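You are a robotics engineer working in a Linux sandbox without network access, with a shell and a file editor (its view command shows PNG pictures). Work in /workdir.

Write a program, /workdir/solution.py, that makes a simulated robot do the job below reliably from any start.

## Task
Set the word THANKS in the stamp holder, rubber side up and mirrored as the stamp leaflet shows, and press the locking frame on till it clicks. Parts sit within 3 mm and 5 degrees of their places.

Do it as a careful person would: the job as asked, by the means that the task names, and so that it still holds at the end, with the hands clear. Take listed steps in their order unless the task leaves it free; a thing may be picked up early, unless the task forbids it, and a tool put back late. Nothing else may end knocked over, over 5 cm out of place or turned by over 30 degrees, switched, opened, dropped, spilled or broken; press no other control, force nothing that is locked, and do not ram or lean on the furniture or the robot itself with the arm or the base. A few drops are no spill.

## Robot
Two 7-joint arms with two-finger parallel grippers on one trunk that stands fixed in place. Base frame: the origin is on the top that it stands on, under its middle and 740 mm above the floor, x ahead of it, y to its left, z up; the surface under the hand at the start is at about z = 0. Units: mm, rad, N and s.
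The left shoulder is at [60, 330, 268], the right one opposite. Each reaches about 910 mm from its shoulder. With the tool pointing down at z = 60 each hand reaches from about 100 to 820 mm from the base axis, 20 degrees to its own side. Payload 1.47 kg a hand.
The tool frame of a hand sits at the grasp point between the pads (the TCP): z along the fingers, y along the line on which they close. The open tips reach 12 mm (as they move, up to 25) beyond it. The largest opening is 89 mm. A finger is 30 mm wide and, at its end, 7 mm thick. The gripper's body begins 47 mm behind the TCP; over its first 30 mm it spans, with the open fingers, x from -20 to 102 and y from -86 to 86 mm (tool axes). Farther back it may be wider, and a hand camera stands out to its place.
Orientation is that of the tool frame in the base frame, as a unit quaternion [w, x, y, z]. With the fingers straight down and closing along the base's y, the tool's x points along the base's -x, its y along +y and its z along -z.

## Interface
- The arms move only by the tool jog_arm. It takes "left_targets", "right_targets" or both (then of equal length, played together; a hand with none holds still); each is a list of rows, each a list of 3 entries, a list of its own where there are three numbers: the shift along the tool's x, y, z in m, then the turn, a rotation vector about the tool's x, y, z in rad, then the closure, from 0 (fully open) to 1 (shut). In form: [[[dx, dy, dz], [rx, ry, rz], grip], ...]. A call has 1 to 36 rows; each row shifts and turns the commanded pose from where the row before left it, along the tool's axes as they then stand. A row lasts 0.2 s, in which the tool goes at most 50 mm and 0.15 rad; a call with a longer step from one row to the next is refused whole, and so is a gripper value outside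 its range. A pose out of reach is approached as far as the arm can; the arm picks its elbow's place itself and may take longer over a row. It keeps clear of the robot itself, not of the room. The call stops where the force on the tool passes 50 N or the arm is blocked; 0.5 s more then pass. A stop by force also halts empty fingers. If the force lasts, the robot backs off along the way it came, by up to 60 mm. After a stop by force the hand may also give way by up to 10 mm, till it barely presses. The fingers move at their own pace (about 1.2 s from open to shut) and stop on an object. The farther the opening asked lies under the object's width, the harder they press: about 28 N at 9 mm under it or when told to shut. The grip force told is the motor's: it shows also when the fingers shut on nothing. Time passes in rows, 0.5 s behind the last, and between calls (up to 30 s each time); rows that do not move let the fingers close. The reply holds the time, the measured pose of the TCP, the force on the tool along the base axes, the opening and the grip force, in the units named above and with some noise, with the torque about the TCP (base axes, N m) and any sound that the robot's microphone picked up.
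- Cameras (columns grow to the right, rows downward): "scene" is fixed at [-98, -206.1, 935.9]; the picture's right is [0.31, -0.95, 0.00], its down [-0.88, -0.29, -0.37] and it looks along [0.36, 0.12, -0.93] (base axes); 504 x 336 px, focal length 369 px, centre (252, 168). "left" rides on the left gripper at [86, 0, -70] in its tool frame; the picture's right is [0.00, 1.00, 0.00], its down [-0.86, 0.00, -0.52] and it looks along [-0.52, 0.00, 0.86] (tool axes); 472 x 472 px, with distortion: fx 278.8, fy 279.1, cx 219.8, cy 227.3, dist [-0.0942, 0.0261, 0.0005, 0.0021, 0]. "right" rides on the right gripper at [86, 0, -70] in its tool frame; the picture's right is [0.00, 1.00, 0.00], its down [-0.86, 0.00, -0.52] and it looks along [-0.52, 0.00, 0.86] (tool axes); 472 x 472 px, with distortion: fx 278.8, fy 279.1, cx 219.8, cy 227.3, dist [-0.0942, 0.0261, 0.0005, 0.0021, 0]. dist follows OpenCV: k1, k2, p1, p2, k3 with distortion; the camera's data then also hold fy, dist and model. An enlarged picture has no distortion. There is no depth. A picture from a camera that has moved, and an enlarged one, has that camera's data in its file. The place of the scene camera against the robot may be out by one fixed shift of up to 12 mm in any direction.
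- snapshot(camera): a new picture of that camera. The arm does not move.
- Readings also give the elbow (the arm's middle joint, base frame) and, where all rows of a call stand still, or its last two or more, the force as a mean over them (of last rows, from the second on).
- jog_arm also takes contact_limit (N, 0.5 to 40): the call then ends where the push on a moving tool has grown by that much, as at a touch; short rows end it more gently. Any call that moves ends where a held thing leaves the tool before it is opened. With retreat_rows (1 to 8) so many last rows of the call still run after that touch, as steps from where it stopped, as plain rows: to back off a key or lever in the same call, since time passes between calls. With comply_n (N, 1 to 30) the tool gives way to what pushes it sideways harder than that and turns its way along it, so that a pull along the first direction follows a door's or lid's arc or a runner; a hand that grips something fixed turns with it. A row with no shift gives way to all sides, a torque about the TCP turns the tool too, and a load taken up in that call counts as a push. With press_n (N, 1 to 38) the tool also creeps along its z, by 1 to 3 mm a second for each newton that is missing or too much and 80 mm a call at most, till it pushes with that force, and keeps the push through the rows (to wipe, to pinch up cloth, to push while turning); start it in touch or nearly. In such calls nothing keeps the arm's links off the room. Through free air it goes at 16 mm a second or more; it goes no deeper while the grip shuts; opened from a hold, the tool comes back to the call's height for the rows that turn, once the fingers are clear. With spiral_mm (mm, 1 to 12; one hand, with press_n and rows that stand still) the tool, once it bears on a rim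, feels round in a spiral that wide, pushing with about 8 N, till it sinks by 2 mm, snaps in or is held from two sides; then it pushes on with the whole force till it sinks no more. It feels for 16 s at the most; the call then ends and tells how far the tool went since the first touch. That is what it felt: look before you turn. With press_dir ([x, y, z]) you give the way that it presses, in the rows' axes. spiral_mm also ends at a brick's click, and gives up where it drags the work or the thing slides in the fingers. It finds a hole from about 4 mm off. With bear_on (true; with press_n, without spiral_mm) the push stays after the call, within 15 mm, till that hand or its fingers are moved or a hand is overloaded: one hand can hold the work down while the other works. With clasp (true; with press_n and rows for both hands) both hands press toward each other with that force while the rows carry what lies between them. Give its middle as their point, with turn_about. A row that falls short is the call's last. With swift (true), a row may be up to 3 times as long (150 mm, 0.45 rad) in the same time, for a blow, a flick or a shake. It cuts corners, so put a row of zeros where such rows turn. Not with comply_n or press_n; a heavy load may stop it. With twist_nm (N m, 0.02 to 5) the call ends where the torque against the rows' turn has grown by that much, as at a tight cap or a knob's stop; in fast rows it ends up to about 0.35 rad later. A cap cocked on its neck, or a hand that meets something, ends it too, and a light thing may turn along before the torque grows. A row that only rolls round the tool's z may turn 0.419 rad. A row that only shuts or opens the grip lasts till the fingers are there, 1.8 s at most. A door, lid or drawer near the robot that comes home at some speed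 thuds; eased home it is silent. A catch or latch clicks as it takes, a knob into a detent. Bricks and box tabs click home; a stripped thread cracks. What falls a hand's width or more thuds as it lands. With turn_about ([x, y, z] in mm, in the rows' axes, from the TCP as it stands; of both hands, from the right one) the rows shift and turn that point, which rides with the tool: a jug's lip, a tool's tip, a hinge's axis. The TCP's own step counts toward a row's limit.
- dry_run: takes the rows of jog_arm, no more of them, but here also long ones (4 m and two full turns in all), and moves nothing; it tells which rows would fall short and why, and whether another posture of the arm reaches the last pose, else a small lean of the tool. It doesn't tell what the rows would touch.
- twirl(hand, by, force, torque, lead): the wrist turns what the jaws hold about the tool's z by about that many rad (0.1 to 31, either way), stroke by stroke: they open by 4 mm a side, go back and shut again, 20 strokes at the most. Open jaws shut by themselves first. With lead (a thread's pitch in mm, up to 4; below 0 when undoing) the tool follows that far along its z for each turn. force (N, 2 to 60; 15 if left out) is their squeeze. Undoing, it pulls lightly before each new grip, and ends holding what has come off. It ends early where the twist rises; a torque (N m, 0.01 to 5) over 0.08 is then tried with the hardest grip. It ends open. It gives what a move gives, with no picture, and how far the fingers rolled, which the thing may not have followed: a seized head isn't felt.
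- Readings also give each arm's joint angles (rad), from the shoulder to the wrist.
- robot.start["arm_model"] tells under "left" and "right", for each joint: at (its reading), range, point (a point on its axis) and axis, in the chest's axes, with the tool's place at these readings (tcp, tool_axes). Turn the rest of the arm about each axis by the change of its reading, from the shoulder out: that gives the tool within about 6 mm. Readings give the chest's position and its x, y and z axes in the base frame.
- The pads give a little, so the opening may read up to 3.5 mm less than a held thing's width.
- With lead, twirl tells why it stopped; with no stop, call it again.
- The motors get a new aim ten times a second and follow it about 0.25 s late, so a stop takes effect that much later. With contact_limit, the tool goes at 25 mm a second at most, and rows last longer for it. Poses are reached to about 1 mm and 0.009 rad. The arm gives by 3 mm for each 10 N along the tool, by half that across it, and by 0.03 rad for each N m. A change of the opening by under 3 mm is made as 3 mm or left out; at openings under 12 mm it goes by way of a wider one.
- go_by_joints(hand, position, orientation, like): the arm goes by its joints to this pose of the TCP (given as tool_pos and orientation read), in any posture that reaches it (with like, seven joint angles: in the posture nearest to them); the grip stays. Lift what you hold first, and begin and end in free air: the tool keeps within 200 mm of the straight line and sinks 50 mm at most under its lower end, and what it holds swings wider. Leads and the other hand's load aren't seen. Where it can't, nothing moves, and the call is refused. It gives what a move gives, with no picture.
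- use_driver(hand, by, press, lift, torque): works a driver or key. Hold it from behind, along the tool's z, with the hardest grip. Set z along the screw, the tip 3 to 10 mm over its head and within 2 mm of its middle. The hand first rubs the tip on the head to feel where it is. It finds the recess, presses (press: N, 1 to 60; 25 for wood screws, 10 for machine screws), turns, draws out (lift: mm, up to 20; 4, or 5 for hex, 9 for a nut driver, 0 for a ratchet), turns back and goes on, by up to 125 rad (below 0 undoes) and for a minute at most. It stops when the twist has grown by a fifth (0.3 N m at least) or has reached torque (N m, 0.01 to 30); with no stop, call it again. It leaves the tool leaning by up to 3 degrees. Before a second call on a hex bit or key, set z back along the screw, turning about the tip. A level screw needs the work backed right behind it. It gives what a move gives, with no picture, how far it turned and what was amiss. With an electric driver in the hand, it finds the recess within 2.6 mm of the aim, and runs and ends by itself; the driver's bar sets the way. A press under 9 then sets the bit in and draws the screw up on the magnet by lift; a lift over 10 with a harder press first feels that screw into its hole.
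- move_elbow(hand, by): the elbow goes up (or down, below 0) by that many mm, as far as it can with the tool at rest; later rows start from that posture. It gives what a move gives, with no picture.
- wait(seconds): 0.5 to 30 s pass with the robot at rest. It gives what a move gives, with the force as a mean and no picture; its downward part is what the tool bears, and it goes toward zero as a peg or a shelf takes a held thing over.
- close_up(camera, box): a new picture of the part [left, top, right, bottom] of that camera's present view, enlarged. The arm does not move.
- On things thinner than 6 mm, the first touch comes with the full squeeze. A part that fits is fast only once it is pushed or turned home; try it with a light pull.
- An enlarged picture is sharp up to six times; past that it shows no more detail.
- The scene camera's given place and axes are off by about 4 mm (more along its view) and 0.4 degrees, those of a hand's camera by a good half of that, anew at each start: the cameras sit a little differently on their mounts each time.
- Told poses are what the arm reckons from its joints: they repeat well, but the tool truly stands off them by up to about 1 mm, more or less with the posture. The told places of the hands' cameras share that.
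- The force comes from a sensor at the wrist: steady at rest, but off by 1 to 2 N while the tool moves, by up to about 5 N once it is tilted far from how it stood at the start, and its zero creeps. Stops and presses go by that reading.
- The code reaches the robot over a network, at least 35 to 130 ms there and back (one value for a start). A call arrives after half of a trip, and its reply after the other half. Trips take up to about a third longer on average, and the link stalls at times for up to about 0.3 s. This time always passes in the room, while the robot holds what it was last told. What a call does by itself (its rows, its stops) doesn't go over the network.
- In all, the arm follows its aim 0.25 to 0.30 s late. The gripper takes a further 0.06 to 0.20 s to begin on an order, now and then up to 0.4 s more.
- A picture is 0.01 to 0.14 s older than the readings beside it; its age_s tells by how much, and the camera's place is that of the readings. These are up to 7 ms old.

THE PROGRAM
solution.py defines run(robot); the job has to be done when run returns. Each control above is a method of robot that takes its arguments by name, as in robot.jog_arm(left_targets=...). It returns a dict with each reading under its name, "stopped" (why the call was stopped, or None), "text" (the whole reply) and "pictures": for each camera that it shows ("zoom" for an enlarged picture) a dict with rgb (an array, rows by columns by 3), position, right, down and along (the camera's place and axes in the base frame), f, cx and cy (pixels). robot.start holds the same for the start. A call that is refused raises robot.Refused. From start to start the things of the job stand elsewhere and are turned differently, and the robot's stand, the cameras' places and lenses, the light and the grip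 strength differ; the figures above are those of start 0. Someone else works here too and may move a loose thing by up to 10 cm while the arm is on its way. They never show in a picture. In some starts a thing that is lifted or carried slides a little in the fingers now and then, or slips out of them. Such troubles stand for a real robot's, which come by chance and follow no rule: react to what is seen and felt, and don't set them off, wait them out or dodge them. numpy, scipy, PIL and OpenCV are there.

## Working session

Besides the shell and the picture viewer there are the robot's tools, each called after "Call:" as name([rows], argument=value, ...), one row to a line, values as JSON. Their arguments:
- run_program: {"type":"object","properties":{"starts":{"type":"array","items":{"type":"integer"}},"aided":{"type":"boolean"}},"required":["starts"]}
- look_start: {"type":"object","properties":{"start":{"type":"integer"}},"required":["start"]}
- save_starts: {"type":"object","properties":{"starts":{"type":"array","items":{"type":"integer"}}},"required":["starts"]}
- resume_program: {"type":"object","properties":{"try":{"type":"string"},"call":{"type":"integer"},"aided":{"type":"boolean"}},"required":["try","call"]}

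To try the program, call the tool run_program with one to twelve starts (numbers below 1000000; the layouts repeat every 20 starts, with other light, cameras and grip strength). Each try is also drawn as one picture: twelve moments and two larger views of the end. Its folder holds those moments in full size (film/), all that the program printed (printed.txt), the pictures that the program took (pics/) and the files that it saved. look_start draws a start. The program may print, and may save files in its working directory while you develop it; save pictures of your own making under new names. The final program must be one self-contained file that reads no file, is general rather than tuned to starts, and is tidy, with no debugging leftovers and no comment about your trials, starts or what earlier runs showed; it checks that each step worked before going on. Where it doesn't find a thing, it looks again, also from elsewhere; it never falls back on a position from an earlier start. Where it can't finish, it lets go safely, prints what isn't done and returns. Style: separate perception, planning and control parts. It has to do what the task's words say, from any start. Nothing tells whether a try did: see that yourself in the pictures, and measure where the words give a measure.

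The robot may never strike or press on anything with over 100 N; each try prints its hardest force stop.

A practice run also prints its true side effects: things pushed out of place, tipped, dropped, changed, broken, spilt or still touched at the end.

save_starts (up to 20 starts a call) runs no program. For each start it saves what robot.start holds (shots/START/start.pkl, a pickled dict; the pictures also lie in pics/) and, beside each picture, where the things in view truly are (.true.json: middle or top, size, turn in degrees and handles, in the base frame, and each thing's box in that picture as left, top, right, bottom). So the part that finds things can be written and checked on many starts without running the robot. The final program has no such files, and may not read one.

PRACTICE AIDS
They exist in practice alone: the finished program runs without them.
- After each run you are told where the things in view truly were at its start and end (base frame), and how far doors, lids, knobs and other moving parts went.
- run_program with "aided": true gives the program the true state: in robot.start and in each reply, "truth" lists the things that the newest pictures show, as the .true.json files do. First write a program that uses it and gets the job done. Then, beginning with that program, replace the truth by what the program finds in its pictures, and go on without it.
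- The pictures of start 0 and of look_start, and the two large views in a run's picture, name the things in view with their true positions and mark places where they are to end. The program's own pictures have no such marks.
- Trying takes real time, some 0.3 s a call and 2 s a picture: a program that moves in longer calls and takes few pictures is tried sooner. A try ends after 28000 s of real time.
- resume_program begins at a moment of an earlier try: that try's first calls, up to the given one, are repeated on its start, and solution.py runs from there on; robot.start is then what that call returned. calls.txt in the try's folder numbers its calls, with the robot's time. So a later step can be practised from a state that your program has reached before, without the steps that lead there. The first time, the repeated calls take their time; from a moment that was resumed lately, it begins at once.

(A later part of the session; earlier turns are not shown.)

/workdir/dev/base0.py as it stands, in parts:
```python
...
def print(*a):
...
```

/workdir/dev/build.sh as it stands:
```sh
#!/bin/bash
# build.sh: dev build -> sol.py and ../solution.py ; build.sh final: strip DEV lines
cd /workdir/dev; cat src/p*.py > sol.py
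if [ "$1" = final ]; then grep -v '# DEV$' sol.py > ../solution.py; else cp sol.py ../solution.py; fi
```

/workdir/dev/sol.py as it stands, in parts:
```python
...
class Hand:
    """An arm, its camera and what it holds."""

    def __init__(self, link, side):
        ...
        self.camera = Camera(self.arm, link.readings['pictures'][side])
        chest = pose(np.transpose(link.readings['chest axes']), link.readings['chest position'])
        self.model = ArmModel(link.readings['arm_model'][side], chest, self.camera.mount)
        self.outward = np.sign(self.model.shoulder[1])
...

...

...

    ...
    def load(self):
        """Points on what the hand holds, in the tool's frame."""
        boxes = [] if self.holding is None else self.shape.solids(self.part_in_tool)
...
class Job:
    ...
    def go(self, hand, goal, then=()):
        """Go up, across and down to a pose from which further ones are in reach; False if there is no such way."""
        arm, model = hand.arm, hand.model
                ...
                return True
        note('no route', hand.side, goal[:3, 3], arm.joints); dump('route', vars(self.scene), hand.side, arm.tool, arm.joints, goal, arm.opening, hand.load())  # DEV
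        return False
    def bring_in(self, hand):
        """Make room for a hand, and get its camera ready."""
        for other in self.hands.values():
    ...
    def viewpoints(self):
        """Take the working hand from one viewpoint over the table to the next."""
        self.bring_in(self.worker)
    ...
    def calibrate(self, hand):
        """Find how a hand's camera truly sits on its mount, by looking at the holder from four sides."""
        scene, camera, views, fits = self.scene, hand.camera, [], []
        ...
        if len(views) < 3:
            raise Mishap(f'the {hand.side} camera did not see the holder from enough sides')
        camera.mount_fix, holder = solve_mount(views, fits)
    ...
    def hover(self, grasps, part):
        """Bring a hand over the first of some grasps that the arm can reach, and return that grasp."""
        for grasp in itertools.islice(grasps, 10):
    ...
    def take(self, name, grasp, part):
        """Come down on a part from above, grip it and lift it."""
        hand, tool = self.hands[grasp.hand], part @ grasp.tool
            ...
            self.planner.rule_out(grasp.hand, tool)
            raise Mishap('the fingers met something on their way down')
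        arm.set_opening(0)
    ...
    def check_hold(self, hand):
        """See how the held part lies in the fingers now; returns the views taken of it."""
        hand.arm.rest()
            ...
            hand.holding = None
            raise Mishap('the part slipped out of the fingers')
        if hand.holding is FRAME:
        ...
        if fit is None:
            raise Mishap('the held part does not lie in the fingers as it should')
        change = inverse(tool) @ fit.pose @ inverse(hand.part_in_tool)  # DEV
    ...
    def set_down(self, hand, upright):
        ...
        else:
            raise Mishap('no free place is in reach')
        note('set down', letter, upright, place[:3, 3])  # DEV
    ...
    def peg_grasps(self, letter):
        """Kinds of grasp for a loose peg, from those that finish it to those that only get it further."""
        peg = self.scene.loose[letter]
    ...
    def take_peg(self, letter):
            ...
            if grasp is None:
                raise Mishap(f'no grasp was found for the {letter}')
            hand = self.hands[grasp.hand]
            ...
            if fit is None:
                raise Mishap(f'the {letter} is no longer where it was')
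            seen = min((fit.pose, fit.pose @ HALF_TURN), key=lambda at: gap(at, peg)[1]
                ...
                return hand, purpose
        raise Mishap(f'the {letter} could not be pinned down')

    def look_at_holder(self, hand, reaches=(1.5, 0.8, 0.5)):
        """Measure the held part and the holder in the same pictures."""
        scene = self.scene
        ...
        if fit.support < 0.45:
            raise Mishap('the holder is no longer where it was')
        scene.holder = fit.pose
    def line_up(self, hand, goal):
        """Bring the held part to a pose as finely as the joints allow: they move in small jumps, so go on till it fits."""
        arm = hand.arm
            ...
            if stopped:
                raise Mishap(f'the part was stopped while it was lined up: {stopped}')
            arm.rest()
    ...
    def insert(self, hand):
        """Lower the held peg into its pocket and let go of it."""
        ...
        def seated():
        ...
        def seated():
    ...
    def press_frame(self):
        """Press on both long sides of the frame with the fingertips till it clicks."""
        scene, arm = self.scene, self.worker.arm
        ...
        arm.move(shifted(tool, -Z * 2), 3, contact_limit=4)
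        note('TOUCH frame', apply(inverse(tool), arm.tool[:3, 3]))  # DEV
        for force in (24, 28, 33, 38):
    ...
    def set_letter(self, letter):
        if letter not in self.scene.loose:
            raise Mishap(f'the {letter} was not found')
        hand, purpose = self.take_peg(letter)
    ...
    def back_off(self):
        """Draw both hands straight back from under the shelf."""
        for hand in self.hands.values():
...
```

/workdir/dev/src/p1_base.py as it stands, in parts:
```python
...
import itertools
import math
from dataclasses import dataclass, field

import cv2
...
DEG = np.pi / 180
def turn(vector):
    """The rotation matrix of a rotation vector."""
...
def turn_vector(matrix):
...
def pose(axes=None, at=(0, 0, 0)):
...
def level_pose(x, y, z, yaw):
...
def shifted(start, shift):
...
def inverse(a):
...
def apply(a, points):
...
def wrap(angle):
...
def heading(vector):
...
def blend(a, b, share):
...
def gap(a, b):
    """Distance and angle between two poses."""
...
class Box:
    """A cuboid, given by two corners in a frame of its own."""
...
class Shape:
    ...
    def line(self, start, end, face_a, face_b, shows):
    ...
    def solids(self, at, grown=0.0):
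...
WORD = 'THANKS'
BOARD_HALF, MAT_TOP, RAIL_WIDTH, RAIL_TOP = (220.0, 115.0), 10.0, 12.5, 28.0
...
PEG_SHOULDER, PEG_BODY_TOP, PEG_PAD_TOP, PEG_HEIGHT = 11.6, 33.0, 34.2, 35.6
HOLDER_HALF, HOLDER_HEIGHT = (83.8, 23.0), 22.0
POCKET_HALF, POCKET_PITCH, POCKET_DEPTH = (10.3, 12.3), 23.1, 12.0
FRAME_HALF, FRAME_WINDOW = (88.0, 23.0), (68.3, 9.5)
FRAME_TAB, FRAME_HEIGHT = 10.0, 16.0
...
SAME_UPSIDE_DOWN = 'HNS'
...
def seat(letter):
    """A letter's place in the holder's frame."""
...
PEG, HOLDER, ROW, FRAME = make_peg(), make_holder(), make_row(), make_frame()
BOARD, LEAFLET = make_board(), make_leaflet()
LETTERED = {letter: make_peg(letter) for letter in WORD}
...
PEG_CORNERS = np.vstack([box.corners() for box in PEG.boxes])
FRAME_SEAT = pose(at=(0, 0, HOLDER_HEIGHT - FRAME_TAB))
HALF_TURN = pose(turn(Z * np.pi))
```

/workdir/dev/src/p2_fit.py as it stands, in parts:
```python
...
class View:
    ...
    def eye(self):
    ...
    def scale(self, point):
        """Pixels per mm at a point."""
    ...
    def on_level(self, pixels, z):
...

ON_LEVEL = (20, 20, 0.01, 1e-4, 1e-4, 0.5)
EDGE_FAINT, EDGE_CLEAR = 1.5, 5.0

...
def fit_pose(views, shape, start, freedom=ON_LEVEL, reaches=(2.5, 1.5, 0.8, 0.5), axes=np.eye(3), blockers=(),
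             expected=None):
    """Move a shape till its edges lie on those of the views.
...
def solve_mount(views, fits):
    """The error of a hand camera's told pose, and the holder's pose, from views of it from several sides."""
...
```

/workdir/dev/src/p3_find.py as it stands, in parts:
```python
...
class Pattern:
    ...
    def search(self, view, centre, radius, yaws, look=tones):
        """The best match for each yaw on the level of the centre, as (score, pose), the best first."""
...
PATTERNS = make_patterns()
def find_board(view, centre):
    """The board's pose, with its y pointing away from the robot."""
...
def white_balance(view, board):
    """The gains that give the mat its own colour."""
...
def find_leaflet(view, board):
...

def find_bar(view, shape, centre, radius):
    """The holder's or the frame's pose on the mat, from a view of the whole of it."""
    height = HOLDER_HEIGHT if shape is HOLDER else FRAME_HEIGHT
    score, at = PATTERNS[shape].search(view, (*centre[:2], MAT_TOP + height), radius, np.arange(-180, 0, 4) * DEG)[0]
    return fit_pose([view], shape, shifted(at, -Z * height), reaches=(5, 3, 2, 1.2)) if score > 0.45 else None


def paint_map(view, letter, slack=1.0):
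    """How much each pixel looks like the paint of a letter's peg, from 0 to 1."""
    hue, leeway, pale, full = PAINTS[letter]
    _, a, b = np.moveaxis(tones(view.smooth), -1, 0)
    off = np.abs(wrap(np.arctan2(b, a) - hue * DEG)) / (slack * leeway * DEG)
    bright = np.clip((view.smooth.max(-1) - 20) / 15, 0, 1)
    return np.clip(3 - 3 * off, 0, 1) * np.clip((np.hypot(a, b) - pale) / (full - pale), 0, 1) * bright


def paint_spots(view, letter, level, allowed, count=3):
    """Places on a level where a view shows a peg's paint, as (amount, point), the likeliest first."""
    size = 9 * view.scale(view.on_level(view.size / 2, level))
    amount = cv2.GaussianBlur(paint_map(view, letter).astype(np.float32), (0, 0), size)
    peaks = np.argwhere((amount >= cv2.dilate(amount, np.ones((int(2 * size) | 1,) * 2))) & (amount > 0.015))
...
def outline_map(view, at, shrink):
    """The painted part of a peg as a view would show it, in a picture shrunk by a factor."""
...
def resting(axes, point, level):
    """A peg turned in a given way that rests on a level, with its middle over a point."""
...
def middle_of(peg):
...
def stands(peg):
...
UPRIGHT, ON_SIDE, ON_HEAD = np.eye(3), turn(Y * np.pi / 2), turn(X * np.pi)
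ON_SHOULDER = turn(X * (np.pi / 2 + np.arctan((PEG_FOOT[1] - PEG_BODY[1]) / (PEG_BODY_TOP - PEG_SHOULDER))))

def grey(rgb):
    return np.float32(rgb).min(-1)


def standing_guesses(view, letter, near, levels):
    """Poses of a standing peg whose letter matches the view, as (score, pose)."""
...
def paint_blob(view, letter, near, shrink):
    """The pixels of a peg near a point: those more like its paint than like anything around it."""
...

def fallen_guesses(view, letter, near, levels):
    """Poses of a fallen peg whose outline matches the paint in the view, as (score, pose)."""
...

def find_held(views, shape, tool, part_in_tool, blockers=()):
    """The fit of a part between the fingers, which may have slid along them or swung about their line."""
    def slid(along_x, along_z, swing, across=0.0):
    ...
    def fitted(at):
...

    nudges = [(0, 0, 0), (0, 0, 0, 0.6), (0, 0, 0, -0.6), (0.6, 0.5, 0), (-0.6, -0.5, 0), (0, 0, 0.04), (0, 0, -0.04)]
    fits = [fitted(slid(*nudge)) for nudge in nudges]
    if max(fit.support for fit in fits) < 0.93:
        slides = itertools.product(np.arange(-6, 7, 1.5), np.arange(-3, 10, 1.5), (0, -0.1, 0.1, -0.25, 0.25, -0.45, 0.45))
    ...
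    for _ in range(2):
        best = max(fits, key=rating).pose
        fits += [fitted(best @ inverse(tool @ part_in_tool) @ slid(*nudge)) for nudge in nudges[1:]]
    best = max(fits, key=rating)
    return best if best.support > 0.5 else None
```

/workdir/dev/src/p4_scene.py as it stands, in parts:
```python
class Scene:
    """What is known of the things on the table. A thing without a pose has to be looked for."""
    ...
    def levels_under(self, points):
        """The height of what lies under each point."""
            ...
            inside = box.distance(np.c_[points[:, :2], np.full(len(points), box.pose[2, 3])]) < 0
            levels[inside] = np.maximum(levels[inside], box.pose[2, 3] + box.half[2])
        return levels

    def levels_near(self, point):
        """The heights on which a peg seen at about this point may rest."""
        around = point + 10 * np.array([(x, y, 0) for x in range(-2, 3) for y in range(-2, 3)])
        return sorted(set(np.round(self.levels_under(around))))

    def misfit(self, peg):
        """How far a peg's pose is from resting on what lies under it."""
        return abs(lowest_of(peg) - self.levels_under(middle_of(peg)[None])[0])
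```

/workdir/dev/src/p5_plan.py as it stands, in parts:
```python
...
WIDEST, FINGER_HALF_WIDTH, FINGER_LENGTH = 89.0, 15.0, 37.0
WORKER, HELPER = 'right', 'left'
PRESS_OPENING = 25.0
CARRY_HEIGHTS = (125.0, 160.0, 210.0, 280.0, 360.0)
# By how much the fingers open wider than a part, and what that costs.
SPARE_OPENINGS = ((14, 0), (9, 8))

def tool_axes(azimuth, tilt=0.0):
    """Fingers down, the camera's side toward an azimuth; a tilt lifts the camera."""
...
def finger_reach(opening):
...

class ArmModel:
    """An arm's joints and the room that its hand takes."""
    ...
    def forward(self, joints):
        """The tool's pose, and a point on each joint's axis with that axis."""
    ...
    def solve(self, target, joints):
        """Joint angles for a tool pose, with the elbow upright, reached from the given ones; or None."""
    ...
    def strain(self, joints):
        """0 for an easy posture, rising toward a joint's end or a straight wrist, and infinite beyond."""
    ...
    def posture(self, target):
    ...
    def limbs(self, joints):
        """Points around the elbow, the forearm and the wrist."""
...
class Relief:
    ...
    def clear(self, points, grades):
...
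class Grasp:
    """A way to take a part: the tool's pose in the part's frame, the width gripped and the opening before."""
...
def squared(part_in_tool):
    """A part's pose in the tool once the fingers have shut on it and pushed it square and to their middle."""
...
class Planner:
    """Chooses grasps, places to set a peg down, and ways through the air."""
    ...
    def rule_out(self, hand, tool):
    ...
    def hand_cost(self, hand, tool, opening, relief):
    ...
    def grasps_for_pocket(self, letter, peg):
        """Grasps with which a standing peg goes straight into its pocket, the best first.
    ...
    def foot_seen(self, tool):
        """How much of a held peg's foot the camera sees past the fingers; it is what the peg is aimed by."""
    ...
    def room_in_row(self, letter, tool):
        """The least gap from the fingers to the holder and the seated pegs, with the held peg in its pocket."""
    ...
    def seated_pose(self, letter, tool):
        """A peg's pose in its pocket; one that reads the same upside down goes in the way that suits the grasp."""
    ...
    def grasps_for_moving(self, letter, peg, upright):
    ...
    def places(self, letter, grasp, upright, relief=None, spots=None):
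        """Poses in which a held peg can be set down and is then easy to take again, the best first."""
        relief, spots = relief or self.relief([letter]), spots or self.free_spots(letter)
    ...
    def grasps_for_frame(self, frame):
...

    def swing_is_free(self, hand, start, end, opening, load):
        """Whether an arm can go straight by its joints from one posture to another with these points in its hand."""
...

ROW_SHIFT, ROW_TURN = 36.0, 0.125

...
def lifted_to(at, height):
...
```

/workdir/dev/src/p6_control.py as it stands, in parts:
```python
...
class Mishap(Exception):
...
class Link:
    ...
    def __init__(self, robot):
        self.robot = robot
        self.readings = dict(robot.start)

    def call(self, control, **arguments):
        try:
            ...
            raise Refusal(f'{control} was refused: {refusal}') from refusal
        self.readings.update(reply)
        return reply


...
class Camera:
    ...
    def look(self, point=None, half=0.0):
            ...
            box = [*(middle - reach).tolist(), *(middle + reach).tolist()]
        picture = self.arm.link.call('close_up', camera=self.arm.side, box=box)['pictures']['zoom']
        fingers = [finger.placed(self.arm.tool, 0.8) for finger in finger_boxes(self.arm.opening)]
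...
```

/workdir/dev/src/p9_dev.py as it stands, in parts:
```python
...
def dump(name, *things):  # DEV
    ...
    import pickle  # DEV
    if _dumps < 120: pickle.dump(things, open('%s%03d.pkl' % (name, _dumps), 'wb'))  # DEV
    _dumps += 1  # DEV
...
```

View /workdir/dev/a.png

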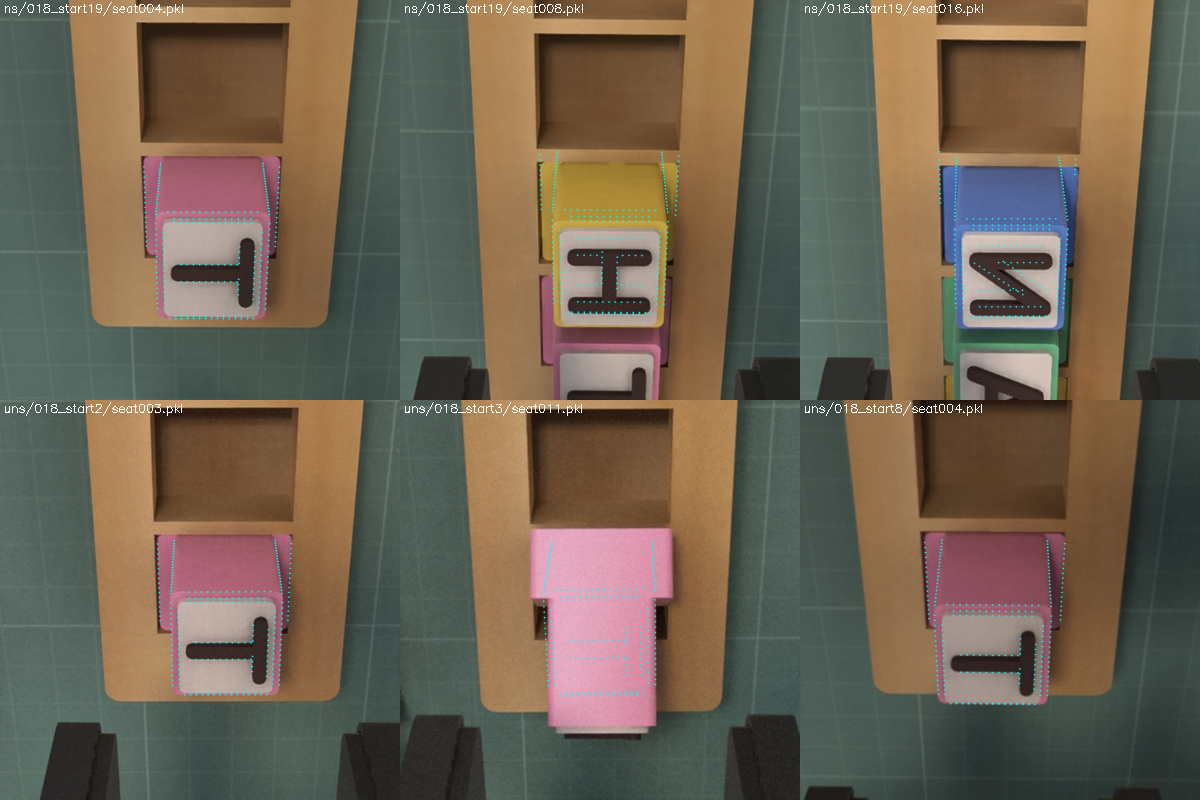

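```bash
cd /workdir/dev; grep -h '^holder' ../runs/018_start{2,3,8,19}/log.txt | sed 's/.*\] \([0-9.]*\) \[.*/\1/' | sort | uniq -c | tr '\n' ' ' | sed 's/  */ /g'; echo; grep -oh 'heard[^/]*' ../runs/*/log.txt | sort | uniq -c; grep -h '^found\|^frame' ../runs/018_start{2,3,8,19}/log.txt | sed 's/  */ /g' | awk '{print $1,$2,$NF}' | tr '\n' ';'; grep -h -A3 'left the tool' ../runs/018_start8/log.txt | sed 's/q \[[^]]*\]//; s/  */ /g' | cut -c1-260 | head -8; cat t_route.py; grep -c . ../runs/018_start2/calls.txt; tail -2 ../runs/018_start2/calls.txt | cut -c1-200
```

```text
 1 0.44 1 0.57 1 0.61 1 0.62 3 0.69 1 0.70 1 0.71 1 0.72 1 0.73 2 0.75 1 0.86 1 0.87 1 0.88 1 0.90 2 0.93 4 0.95 1 0.97 4 0.99 61 1.00 
      4 heard: snap
found holder 1.00;found frame 0.80;found frame 0.85;found holder 1.00;found frame 0.85;frame [394.57 0.99;found holder 1.00;found frame 0.77;found frame 0.82;found holder 1.00;found frame 0.83;frame [395.41 1.00;found holder 0.76;found frame 0.55;found frame 0.72;found holder 0.75;found frame 0.74;frame [383.83 1.00;found holder 0.85;found frame 0.80;found frame 0.89;found holder 0.67;found frame 0.87;found holder 0.64;found frame 0.85;frame [396.39 0.99; jog r 1 {} [253.8 74.9 149. ] F [-0.1, 0.1, 0.9] op 0.00 stopped in row 1 (right hand): the held thing left the tool; the commanded pose is now the measured one head pan, tilt: [-0.328, 1.112]
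MISHAP the right arm was stopped on its way: stopped in row 1 (right hand): the held thing left the tool; the commanded pose is now the measured one
 jog r 1 {} [254.1 75.1 149.3] F [-0.1, 0.1, 0.9] op 88.80 None head pan, tilt: [-0.328, 1.112]
 swing r [302.7 -57.3 390.4] [ 0.05 -0. -0.04 -0. -0.01 -0. 0.01] None head pan, tilt: [-0.328, 1.112]
found holder [310.56 -54.22 10. ] -90.55 0.75
from t_plan import *
sc,P,st=setup(6)
v,side,start,j,goal,op,load=pickle.load(open('../runs/014_start6/route00.pkl','rb'))
print(sc.leaflet[:3,3],v['leaflet'][:3,3],sc.board[:3,3],v['board'][:3,3])
vars(sc).update(v)
m=P.models['right']; print(j)
print(next(P.routes('right',start,j,goal,op,load),None) is not None)
rel=P.relief()
print(rel.clear(m.limbs(j),0), m.solve(start,j))
pts=np.vstack([m.skin(round(op))[0],load]); print(rel.clear(apply(shifted(start,Z*100),pts),3), load.min(0),load.max(0))
508
507 566.6 s close_up
508 567.8 s jog_arm
```

```bash
cd /workdir/dev; python3 - <<'E'
def sub(p,a,b,cnt=1):
    s=open(p).read(); assert s.count(a)>=1,(p,a); open(p,'w').write(s.replace(a,b) if cnt==0 else s.replace(a,b,cnt))
def cut(p,a,b,new):
    s=open(p).read(); i=s.index(a); j=s.index(b,i) if b else len(s); open(p,'w').write(s[:i]+new+s[j:])
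P3,P4,P5,P6='src/p3_find.py','src/p4_scene.py','src/p5_plan.py','src/p6_control.py'
cut(P3,'def find_bar(','def paint_map','''def find_bar(view, shape, centre, radius):
    """The holder's or the frame's rough pose on the mat, from a view of the whole of it; or None."""
    height = HOLDER_HEIGHT if shape is HOLDER else FRAME_HEIGHT
    score, at = PATTERNS[shape].search(view, (*centre[:2], MAT_TOP + height), radius, np.arange(-180, 0, 4) * DEG)[0]
    note('bar', shape is HOLDER, score, at[:3, 3])  # DEV
    return shifted(at, -Z * height) if score > 0.35 else None


def track(views, shape, last, blockers=(), freedom=ON_LEVEL):
    """The fit of something that lies within some millimetres of a pose."""
    best = fit_pose(views, shape, last, freedom, (1.5, 0.8, 0.5), blockers=blockers)
    for nudge in sorted(itertools.product(range(-9, 10, 3), (-4, 0, 4), [0]), key=np.linalg.norm):
        if best.support > 0.92:
            break
        fit = fit_pose(views, shape, last @ pose(at=nudge), freedom, (4, 2.5, 1.5, 0.8, 0.5), blockers=blockers)
        best = max(best, fit, key=lambda option: option.support)
    return best


''')
cut(P3,'def fallen_guesses(','def find_held(','''def outline_guesses(view, letter, near, turns, levels):
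    """For each group of turns, the poses of a peg whose outline best matches its paint in the view, as (score, pose)."""
    shrink = max(1, int(view.scale(near) / 1.5))
    blob = paint_blob(view, letter, near, shrink)
    if blob is None:
        return []

    def centre_of(mask):
        moments = cv2.moments(np.uint8(mask))
        return (np.array([moments['m10'], moments['m01']]) / max(moments['m00'], 1) + 0.5) * shrink - 0.5

    guesses, centre = [], centre_of(blob)
    for level, rest in itertools.product(levels, turns):
        middle = view.on_level(centre, middle_of(resting(rest, near, level))[2])
        options = []
        for yaw in np.arange(0, 360, 10) * DEG:
            at = resting(turn(Z * yaw) @ rest, middle, level)
            at = shifted(at, middle - view.on_level(centre_of(outline_map(view, at, shrink)), middle[2]))
            outline = outline_map(view, at, shrink) > 0
            options.append(((outline & blob).sum() / (outline | blob).sum(), yaw, at))
        options.sort(key=lambda option: -option[0])
        reverse = next(option for option in options if abs(wrap(option[1] - options[0][1])) > 60 * DEG)
        guesses += [(option[0], option[2]) for option in (options[0], reverse)]
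    return sorted((guess for guess in guesses if guess[0] > 0.5), key=lambda guess: -guess[0])


def find_peg(view, letter, near, scene):
    """The best fit of a letter's peg near a point, whether it stands, lies or leans on something; or None."""
    levels = scene.levels_near(near)
    blockers = scene.blockers(without=[letter])

    def rated(guesses, freedom, reaches):
        for score, at in guesses:
            for start in (at,) if at[2, 2] < 0.3 or letter in SAME_UPSIDE_DOWN else (at, at @ HALF_TURN):
                fit = fit_pose([view], LETTERED[letter] if at[2, 2] > 0.3 else PEG, start, freedom, reaches, blockers=blockers)
                if fit.support > 0.35:
                    yield fit.support + score - 0.02 * min(scene.misfit(fit.pose), 15), fit

    def best_of(options):
        return max(options, key=lambda option: option[0], default=(0.0, None))

    standing = [guess for guess in standing_guesses(view, letter, near, levels) if guess[0] > 0.6]
    best = best_of(rated(standing, ON_LEVEL, (1.5, 0.8, 0.5)))
    if best[1] is None or best[1].support < 0.6:
        lying = outline_guesses(view, letter, near, (ON_SIDE, ON_SHOULDER, ON_HEAD), levels)
        best = best_of([best, *rated(lying, ON_LEVEL, (3, 2, 1.2, 0.6))])
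    if best[0] < 1.5 and (best[1] is None or best[1].support < 0.75) and len(levels) > 1:
        leaning = outline_guesses(view, letter, near, LEANING, [np.mean(levels)])[:24]
        score, fit = best_of(rated(standing + leaning, ANY_WAY, (3, 2, 1.2, 0.8, 0.5)))
        note('leaning', letter, best[0], score, fit and fit.support)  # DEV
        best = best_of([best, (score - 0.15, fit)])
    return best[1]


def is_seated(view, letter, scene):
    """Whether a view shows a letter's peg at the bottom of its pocket and the right way round."""
    at = scene.holder @ seat(letter)
    fit = fit_pose([view], LETTERED[letter], at, (1, 1, 4, 0.05, 0.05, 0.05), (1.5, 1, 0.6, 0.4),
                   blockers=scene.blockers([letter, BOARD]))
    head = pose(at=Z * PEG_HEIGHT)
    note('seated?', letter, apply(inverse(at @ head) @ fit.pose @ head, (0, 0, 0)), round(fit.support, 2))  # DEV
    return fit.support > 0.68 and np.less(gap(fit.pose @ head, at @ head), (2.2, 4 * DEG)).all()


''')
sub(P3,'''

def grey(rgb):''','''LEANING = [turn(Y * tilt * DEG) @ turn(Z * roll * DEG) for tilt in range(15, 166, 15) for roll in (0, 45, 90, 135)]


def grey(rgb):''')
sub(P3,'''    nudges = [(0, 0, 0), (0, 0, 0, 0.6), (0, 0, 0, -0.6), (0.6, 0.5, 0), (-0.6, -0.5, 0), (0, 0, 0.04), (0, 0, -0.04)]
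    fits = [fitted(slid(*nudge)) for nudge in nudges]
    if max(fit.support for fit in fits) < 0.93:''','''    nudges = [(0, 0, 0), (0, 0, 0, 0.6), (0, 0, 0, -0.6), (0.6, 0.5, 0), (-0.6, -0.5, 0), (0, 0, 0.04), (0, 0, -0.04)]
    fits = [fitted(slid(*nudge)) for nudge in nudges]
    if max(fit.support for fit in fits) < 0.86:''')
sub('src/p2_fit.py','''ON_LEVEL = (20, 20, 0.01, 1e-4, 1e-4, 0.5)
''','''ON_LEVEL, NEAR_LEVEL, ANY_WAY = (20, 20, 0.01, 1e-4, 1e-4, 0.5), (20, 20, 1, 0.003, 0.003, 0.5), (20, 20, 8, 0.3, 0.3, 0.5)
''')
# scene
sub(P4,'''            levels[inside] = np.maximum(levels[inside], box.pose[2, 3] + box.half[2])
        return levels
''','''            levels[inside] = np.maximum(levels[inside], box.pose[2, 3] + box.half[2])
        for letter in WORD * (self.holder is not None):
            floor = self.holder @ seat(letter)
            levels[(np.abs(apply(inverse(floor), points)[:, :2]) < POCKET_HALF).all(1)] = floor[2, 3]
        return levels
''')
sub(P4,'''        around = point + 10 * np.array([(x, y, 0) for x in range(-2, 3) for y in range(-2, 3)])
''','''        around = point + 7 * np.array([(x, y, 0) for x in range(-4, 5) for y in range(-4, 5)])
''')
cut(P4,'    def misfit(',None,'''    def misfit(self, peg):
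        """How far a peg's pose is from resting on what lies under it."""
        points = apply(peg, PEG_SKIN)
        return abs((points[:, 2] - self.levels_under(points)).min() - PEG_SKIN_DEPTH)

    def frame_height(self):
        """How far the frame lies above its seat on the holder; infinite unless it is down around the pegs."""
        if self.frame is None or self.holder is None:
            return np.inf
        corners = FRAME_CORNERS * np.where(self.frame[:3, 0] @ self.holder[:3, 0] < 0, (-1, -1, 1), 1)
        off = apply(inverse(self.holder @ FRAME_SEAT) @ self.frame, corners) - FRAME_CORNERS
        return off[:, 2].mean() if np.abs(off[:, :2]).max() < 3 and off[:, 2].max() < 12 else np.inf
''')
sub('src/p1_base.py','''FRAME_SEAT =''','''PEG_SKIN_DEPTH = 1.5
PEG_SKIN = np.vstack([box.skin(6) for box in PEG.solids(np.eye(4), -PEG_SKIN_DEPTH)[:2]] + [Z * (PEG_HEIGHT - PEG_SKIN_DEPTH)])
FRAME_CORNERS = np.array([(x * FRAME_WINDOW[0], y * FRAME_WINDOW[1], FRAME_TAB) for x in (-1, 1) for y in (-1, 1)])
FRAME_SEAT =''')
# planner
cut(P5,'    def swing_is_free(','ROW_SHIFT, ROW_TURN','''    def swing_is_free(self, hand, start, end, points, relief):
        """Whether an arm can go straight by its joints from one posture to another, with these points on its hand."""
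        model = self.models[hand]
        return all(relief.clear(apply(model.forward(joints)[0], points), -1) and relief.clear(model.limbs(joints), 0)
                   for joints in np.linspace(start, end, 2 + int(np.abs(end - start).max() / 0.04)))

    def routes(self, hand, tool, joints, goal, opening, load):
        """Ways to a pose over a goal, as the height to rise to and the stops to swing to, each (pose, joints)."""
        model, relief = self.models[hand], self.relief()
        points = np.vstack([model.skin(round(opening))[0], load])
        outward = np.sign(model.shoulder[1])
        hubs = [model.posture(pose(tool_axes(-outward), (x, outward * y, z))) for x, y, z in HUBS]
        for hub, height in itertools.product([None, *hubs], CARRY_HEIGHTS):
            first, last = lifted_to(tool, height), lifted_to(goal, height)
            start, end = joints if first[2, 3] < tool[2, 3] + 1 else model.solve(first, joints), model.posture(last)
            if start is None or np.isinf(model.strain(end)):
                continue
            stops = [(last, end)]
            if hub is not None:
                via = np.r_[hub[:6], (start[6] + end[6]) / 2]
                stops.insert(0, (model.forward(via)[0], via))
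            postures = [start] + [posture for _, posture in stops]
            if all(self.swing_is_free(hand, a, b, points, relief) for a, b in zip(postures, postures[1:])):
                yield height, stops


''')
sub(P5,'''CARRY_HEIGHTS = (125.0, 160.0, 210.0, 280.0, 360.0)
''','''CARRY_HEIGHTS = (125.0, 160.0, 210.0, 280.0, 360.0)
HUBS = ((250, 140, 220), (250, 260, 330), (200, 520, 340))
''')
sub(P5,'''class ArmModel:''','''def finger_shade(tool, opening):
    """The room next to shut fingers, where their edges and those of a held part cannot be told apart."""
    return [Box((-FINGER_HALF_WIDTH, side * (opening / 2 - 2.3), -10), (FINGER_HALF_WIDTH, side * (opening / 2 + 5), 24), tool)
            for side in (-1, 1)]


class ArmModel:''')
# link: sounds
sub(P6,'''        self.readings = dict(robot.start)
''','''        self.readings = dict(robot.start)
        self.clicks = 0
''')
sub(P6,'''        self.readings.update(reply)
''','''        self.readings.update(reply)
        self.clicks += bool(re.search(r'heard:.*(snap|click)', reply.get('text', '')))
''')
sub('src/p1_base.py','import math\n','import math\nimport re\n')
E
cat > src/p7_job.py <<'E'


# ======================================================================================
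# The job
# ======================================================================================

class Hand:
    """An arm, its camera and what it holds."""

    def __init__(self, link, side):
        self.side = side
        self.arm = Arm(link, side)
        self.camera = Camera(self.arm, link.readings['pictures'][side])
        chest = pose(np.transpose(link.readings['chest axes']), link.readings['chest position'])
        self.model = ArmModel(link.readings['arm_model'][side], chest, self.camera.mount)
        self.outward = np.sign(self.model.shoulder[1])
        self.parked = False
        self.holding = self.purpose = self.taken_from = self.part_in_tool = self.part_in_camera = None

    @property
    def shape(self):
        return FRAME if self.holding is FRAME else PEG

    @property
    def part(self):
        return self.arm.tool @ self.part_in_tool

    def tool_for(self, part):
        return part @ inverse(self.part_in_tool)

    def load(self):
        """Points on what the hand holds, in the tool's frame."""
        boxes = [] if self.holding is None else self.shape.solids(self.part_in_tool)
        return np.vstack([np.zeros((0, 3))] + [box.skin(8) for box in boxes])

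    def feel(self):
        """Notice if the fingers have lost what they held."""
        self.arm.rest()
        if self.arm.opening < 12:
            self.holding = None


class Job:
    VIEWPOINTS = [((185, -70, 470), (385, -10, 0)), ((200, -220, 450), (385, -130, 0)),
                  ((200, 60, 400), (350, 140, 0)), ((270, -290, 400), (400, -260, 0)), ((280, 170, 300), (370, 300, 0))]
    CALIBRATION_SIDES = [((125, 31), (125, 15), (100, 10)), ((40, 0), (25, 12)), ((-45, 10), (-30, 0)), ((-130, 15), (-110, 5))]
    PARKING = {WORKER: pose(tool_axes(120 * DEG), (330, -450, 250)), HELPER: pose(tool_axes(-70 * DEG), (-110, 660, 330))}
    DITHER = [(0, 0), (0, 0), (0.5, 0), (-0.5, 0), (0, 0.5), (0, -0.5)]
    HOVER = 55.0
    STEPS_PER_PART = 30

    def __init__(self, robot):
        self.link = Link(robot)
        self.hands = {side: Hand(self.link, side) for side in (WORKER, HELPER)}
        self.worker = self.hands[WORKER]
        self.scene = Scene()
        self.planner = Planner(self.scene, {side: hand.model for side, hand in self.hands.items()})
        self.word_checked = self.locked = False

    # ---- Moving about

    def park(self, hand):
        if not hand.parked:
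            hand.parked = self.go(hand, self.PARKING[hand.side])

    def go(self, hand, goal, then=()):
        """Go up, across and down to a pose from which further ones are in reach; False if there is no such way."""
        arm = hand.arm
        if np.isinf(hand.model.strain(hand.model.posture(goal))):
            return False
        for skipped in range(4):
            routes = self.planner.routes(hand.side, arm.tool, arm.joints, goal, arm.opening, hand.load())
            height, stops = next(itertools.islice(routes, skipped, None), (None, None))
            if stops is None:
                break
            hand.parked = False
            arm.travel(lifted_to(arm.tool, height))
            if all(arm.swing(*stop) for stop in stops):
                if not arm.reaches([goal, *then]):
                    return False
                arm.travel(goal)
                return True
        note('no route', hand.side, goal[:3, 3], arm.joints); dump('route', vars(self.scene), hand.side, arm.tool, arm.joints, goal, arm.opening, hand.load())  # DEV
        return False

    def bring_in(self, hand):
        """Make room for a hand, and get its camera ready."""
        for other in self.hands.values():
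            if other is not hand:
                self.park(other)
        if hand.camera.mount_fix is None and self.scene.holder is not None:
            self.calibrate(hand)

    def back_off(self):
        """Draw both hands straight back from under the shelf."""
        for hand in self.hands.values():
            tool = hand.arm.tool
            hand.arm.travel(lifted_to(shifted(tool, X * min(0.0, 290 - tool[0, 3])), 290))

    # ---- Looking

    def viewpoints(self):
        """Take the working hand from one viewpoint over the table to the next."""
        hand = self.worker
        self.bring_in(hand)
        if hand.holding is None:
            hand.arm.set_opening(WIDEST)
        for position, point in self.VIEWPOINTS:
            if self.go(hand, hand.camera.tool_for(position, np.subtract(point, position), Y)):
                hand.arm.rest()
                yield hand.camera

    def survey(self):
        """Look anew for all that is not in a hand, from as many viewpoints as it takes."""
        scene = self.scene
        held = {hand.holding for hand in self.hands.values()}
        missing = {BOARD, LEAFLET, HOLDER, FRAME, *WORD} - scene.seated - held
        if self.worker.camera.mount_fix is not None and scene.leaflet is not None:
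            missing -= {BOARD, LEAFLET}
        for camera in self.viewpoints():
            missing -= self.find_furniture(camera, missing)
            if missing & {BOARD, LEAFLET, HOLDER}:
                continue
            if camera.mount_fix is None:
                self.calibrate(self.worker)
                scene.leaflet = None
                return self.survey()
            missing -= self.find_pegs(camera, missing)
            note('survey', {k: middle_of(v).round() for k, v in scene.loose.items()}, scene.holder[:3, 3], len(missing))  # DEV
            if not missing:
                break
        for letter in missing & set(scene.loose):
            del scene.loose[letter]
        if FRAME in missing:
            scene.frame = None
        if missing & {BOARD, LEAFLET, HOLDER}:
            raise Mishap('the board, the leaflet or the holder was not found')

    def find_furniture(self, camera, wanted):
        """Look for the larger ones of the wanted things, and return those found."""
        scene, view, found = self.scene, camera.look(), set()
        if BOARD in wanted:
            if (board := find_board(view, (280, 0))) is None:
                return found
            scene.board = board
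            camera.balance = camera.balance * white_balance(view, board)
            found.add(BOARD)
        if LEAFLET in wanted and (leaflet := find_leaflet(view, scene.board)) is not None:
            scene.leaflet = leaflet
            found.add(LEAFLET)
        if HOLDER in wanted:
            for guess in (scene.holder, find_bar(view, HOLDER, scene.board[:3, 3], 220)):
                if guess is not None and self.refit_holder([camera.look(guess[:3, 3], 110)], guess):
                    found.add(HOLDER)
                    break
        if FRAME in wanted:
            on_holder = scene.holder @ FRAME_SEAT if len(scene.seated) == len(WORD) else None
            for guess in (scene.frame, find_bar(view, FRAME, scene.board[:3, 3], 220), on_holder):
                if guess is not None and self.refit_frame([camera.look(guess[:3, 3], 110)], guess, 0.65):
                    found.add(FRAME)
                    break
        return found

    def refit_holder(self, views, guess, blockers=(), freedom=ON_LEVEL):
        """Fit the holder near a guess, by its own edges or else by the heads of the full row; False if it is not there."""
        scene = self.scene
        if freedom is ON_LEVEL:
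            guess = level_pose(*guess[:2, 3], MAT_TOP, heading(guess[:3, 0]))
        pegs = [box for letter in scene.seated for box in PEG.solids(guess @ seat(letter), 1.5)]
        options = [(HOLDER, [*blockers, *pegs, *scene.blockers([HOLDER, BOARD, *scene.seated])])]
        if len(scene.seated) == len(WORD):
            options.insert(0, (ROW, blockers))
        for shape, hiding in options:
            fit = track(views, shape, guess, hiding, freedom)
            for view in views[:1 + (shape is ROW)]: snap(view, [(shape, fit.pose)], hiding)  # DEV
            note('holder', shape is ROW, fit.pose[:3, 3], turn_vector(fit.pose) / DEG, round(fit.support, 2), fit.count)  # DEV
            if fit.support > 0.78 and fit.count > 40:
                scene.holder = fit.pose
                return True
        return False

    def refit_frame(self, views, guess, least_support):
        """Fit the frame near a guess; False if it is not there."""
        on_mat = guess[2, 3] < MAT_TOP + 1 and guess[2, 2] > 0.999
        blockers = self.scene.blockers([FRAME, BOARD])
        fit = track(views, FRAME, guess, blockers, ON_LEVEL if on_mat else ANY_WAY)
        snap(views[0], [(FRAME, fit.pose)], blockers); note('frame', fit.pose[:3, 3], turn_vector(fit.pose) / DEG, round(fit.support, 2), fit.count)  # DEV
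        if fit.support > least_support and fit.count > 40:
            self.scene.frame = fit.pose
        return self.scene.frame is fit.pose

    def find_pegs(self, camera, wanted):
        """Look for the wanted pegs, and return the letters of those found."""
        scene, found = self.scene, set()
        letters = [letter for letter in WORD if letter in wanted]
        tiles = [camera.look((x, y, 0), 135) for x in (130, 370) for y in (-300, -100, 100, 300) if letters]
        for tile in tiles:
            tile.blockers += LEAFLET.solids(scene.leaflet)

        def on_table(points):
            return (points[:, 0] > 0) & (points[:, 0] < 560) & (np.abs(points[:, 1]) < 460)

        for letter in letters:
            spots = [spot for tile in tiles for spot in paint_spots(tile, letter, 22, on_table)]
            tried = []
            for _, point in sorted(spots, key=lambda spot: -spot[0]):
                if len(tried) < 5 and all(np.linalg.norm(point - other) > 20 for other in tried):
                    tried.append(point)
                    view = camera.look(point, 48)
                    dump('peg', pack(view), letter, point, vars(scene))  # DEV
                    if fit := find_peg(view, letter, point, scene):
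                        scene.loose[letter] = fit.pose
                        found.add(letter)
                        break
        return found

    def calibrate(self, hand):
        """Find how a hand's camera truly sits on its mount, by looking at the holder from four sides."""
        scene, camera, views, fits = self.scene, hand.camera, [], []
        hand.arm.set_opening(WIDEST)
        top = apply(scene.holder, (0, 0, HOLDER_HEIGHT))
        ahead = heading(top - hand.model.shoulder)
        for side in self.CALIBRATION_SIDES:
            turns = (tool_axes(ahead - hand.outward * azimuth * DEG, tilt * DEG) for azimuth, tilt in side)
            if any(self.go(hand, camera.tool_facing(top, axes, 200)) for axes in turns):
                hand.arm.rest()
                view = camera.look(top, 100)
                view.blockers += scene.blockers([HOLDER, BOARD])
                fit = track([view], HOLDER, scene.holder, freedom=(20, 20, 3, 0.01, 0.01, 0.5))
                note('calib', fit.pose[:3, 3], fit.support)  # DEV
                if fit.support > 0.7:
                    views.append(view)
                    fits.append(fit)
        if len(views) < 3:
            raise Mishap(f'the {hand.side} camera did not see the holder from enough sides')
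        camera.mount_fix, holder = solve_mount(views, fits)
        note('mount', camera.mount_fix[:3, 3], turn_vector(camera.mount_fix) / DEG, holder[:3, 3])  # DEV
        scene.holder = level_pose(*holder[:2, 3], MAT_TOP, heading(holder[:3, 0]))
        camera.balance = camera.balance * white_balance(camera.look(), scene.board)

    # ---- Taking and setting down

    def hover(self, grasps, part):
        """Bring a hand over the first of some grasps that the arm can reach, and return that grasp."""
        for grasp in itertools.islice(grasps, 10):
            hand, tool = self.hands[grasp.hand], part @ grasp.tool
            self.bring_in(hand)
            above = shifted(tool, Z * self.HOVER)
            if abs(hand.arm.opening - grasp.opening) > 3:
                hand.arm.set_opening(grasp.opening)
            near = np.less(gap(hand.arm.tool, above), (25, 20 * DEG)).all()
            if near and hand.arm.reaches([above, tool]) and not hand.arm.move(above) or self.go(hand, above, then=[tool]):
                hand.arm.rest()
                return grasp
            self.planner.rule_out(grasp.hand, tool)
        return None

    def take(self, name, grasp, part, purpose):
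        """Come down on a part from above, grip it and lift it."""
        hand, tool = self.hands[grasp.hand], part @ grasp.tool
        arm = hand.arm
        arm.travel(shifted(tool, Z * 42))
        if arm.move(tool, 5, contact_limit=5):
            self.planner.rule_out(grasp.hand, tool)
            raise Mishap('the fingers met something on their way down')
        arm.set_opening(0)
        if abs(arm.opening - grasp.width) > 3.5:
            shut_to = arm.opening
            arm.set_opening(max(grasp.opening, shut_to + 8))
            raise Mishap(f'the fingers shut to {shut_to} mm')
        hand.holding, hand.purpose, hand.taken_from = name, purpose, part
        hand.part_in_tool, hand.part_in_camera = squared(inverse(arm.tool) @ part), None
        if name is FRAME:
            self.scene.frame = None
        else:
            del self.scene.loose[name]
        arm.rise(self.HOVER)
        self.check_hold(hand)

    def check_hold(self, hand):
        """See how the held part lies in the fingers now; returns the views taken of it."""
        hand.feel()
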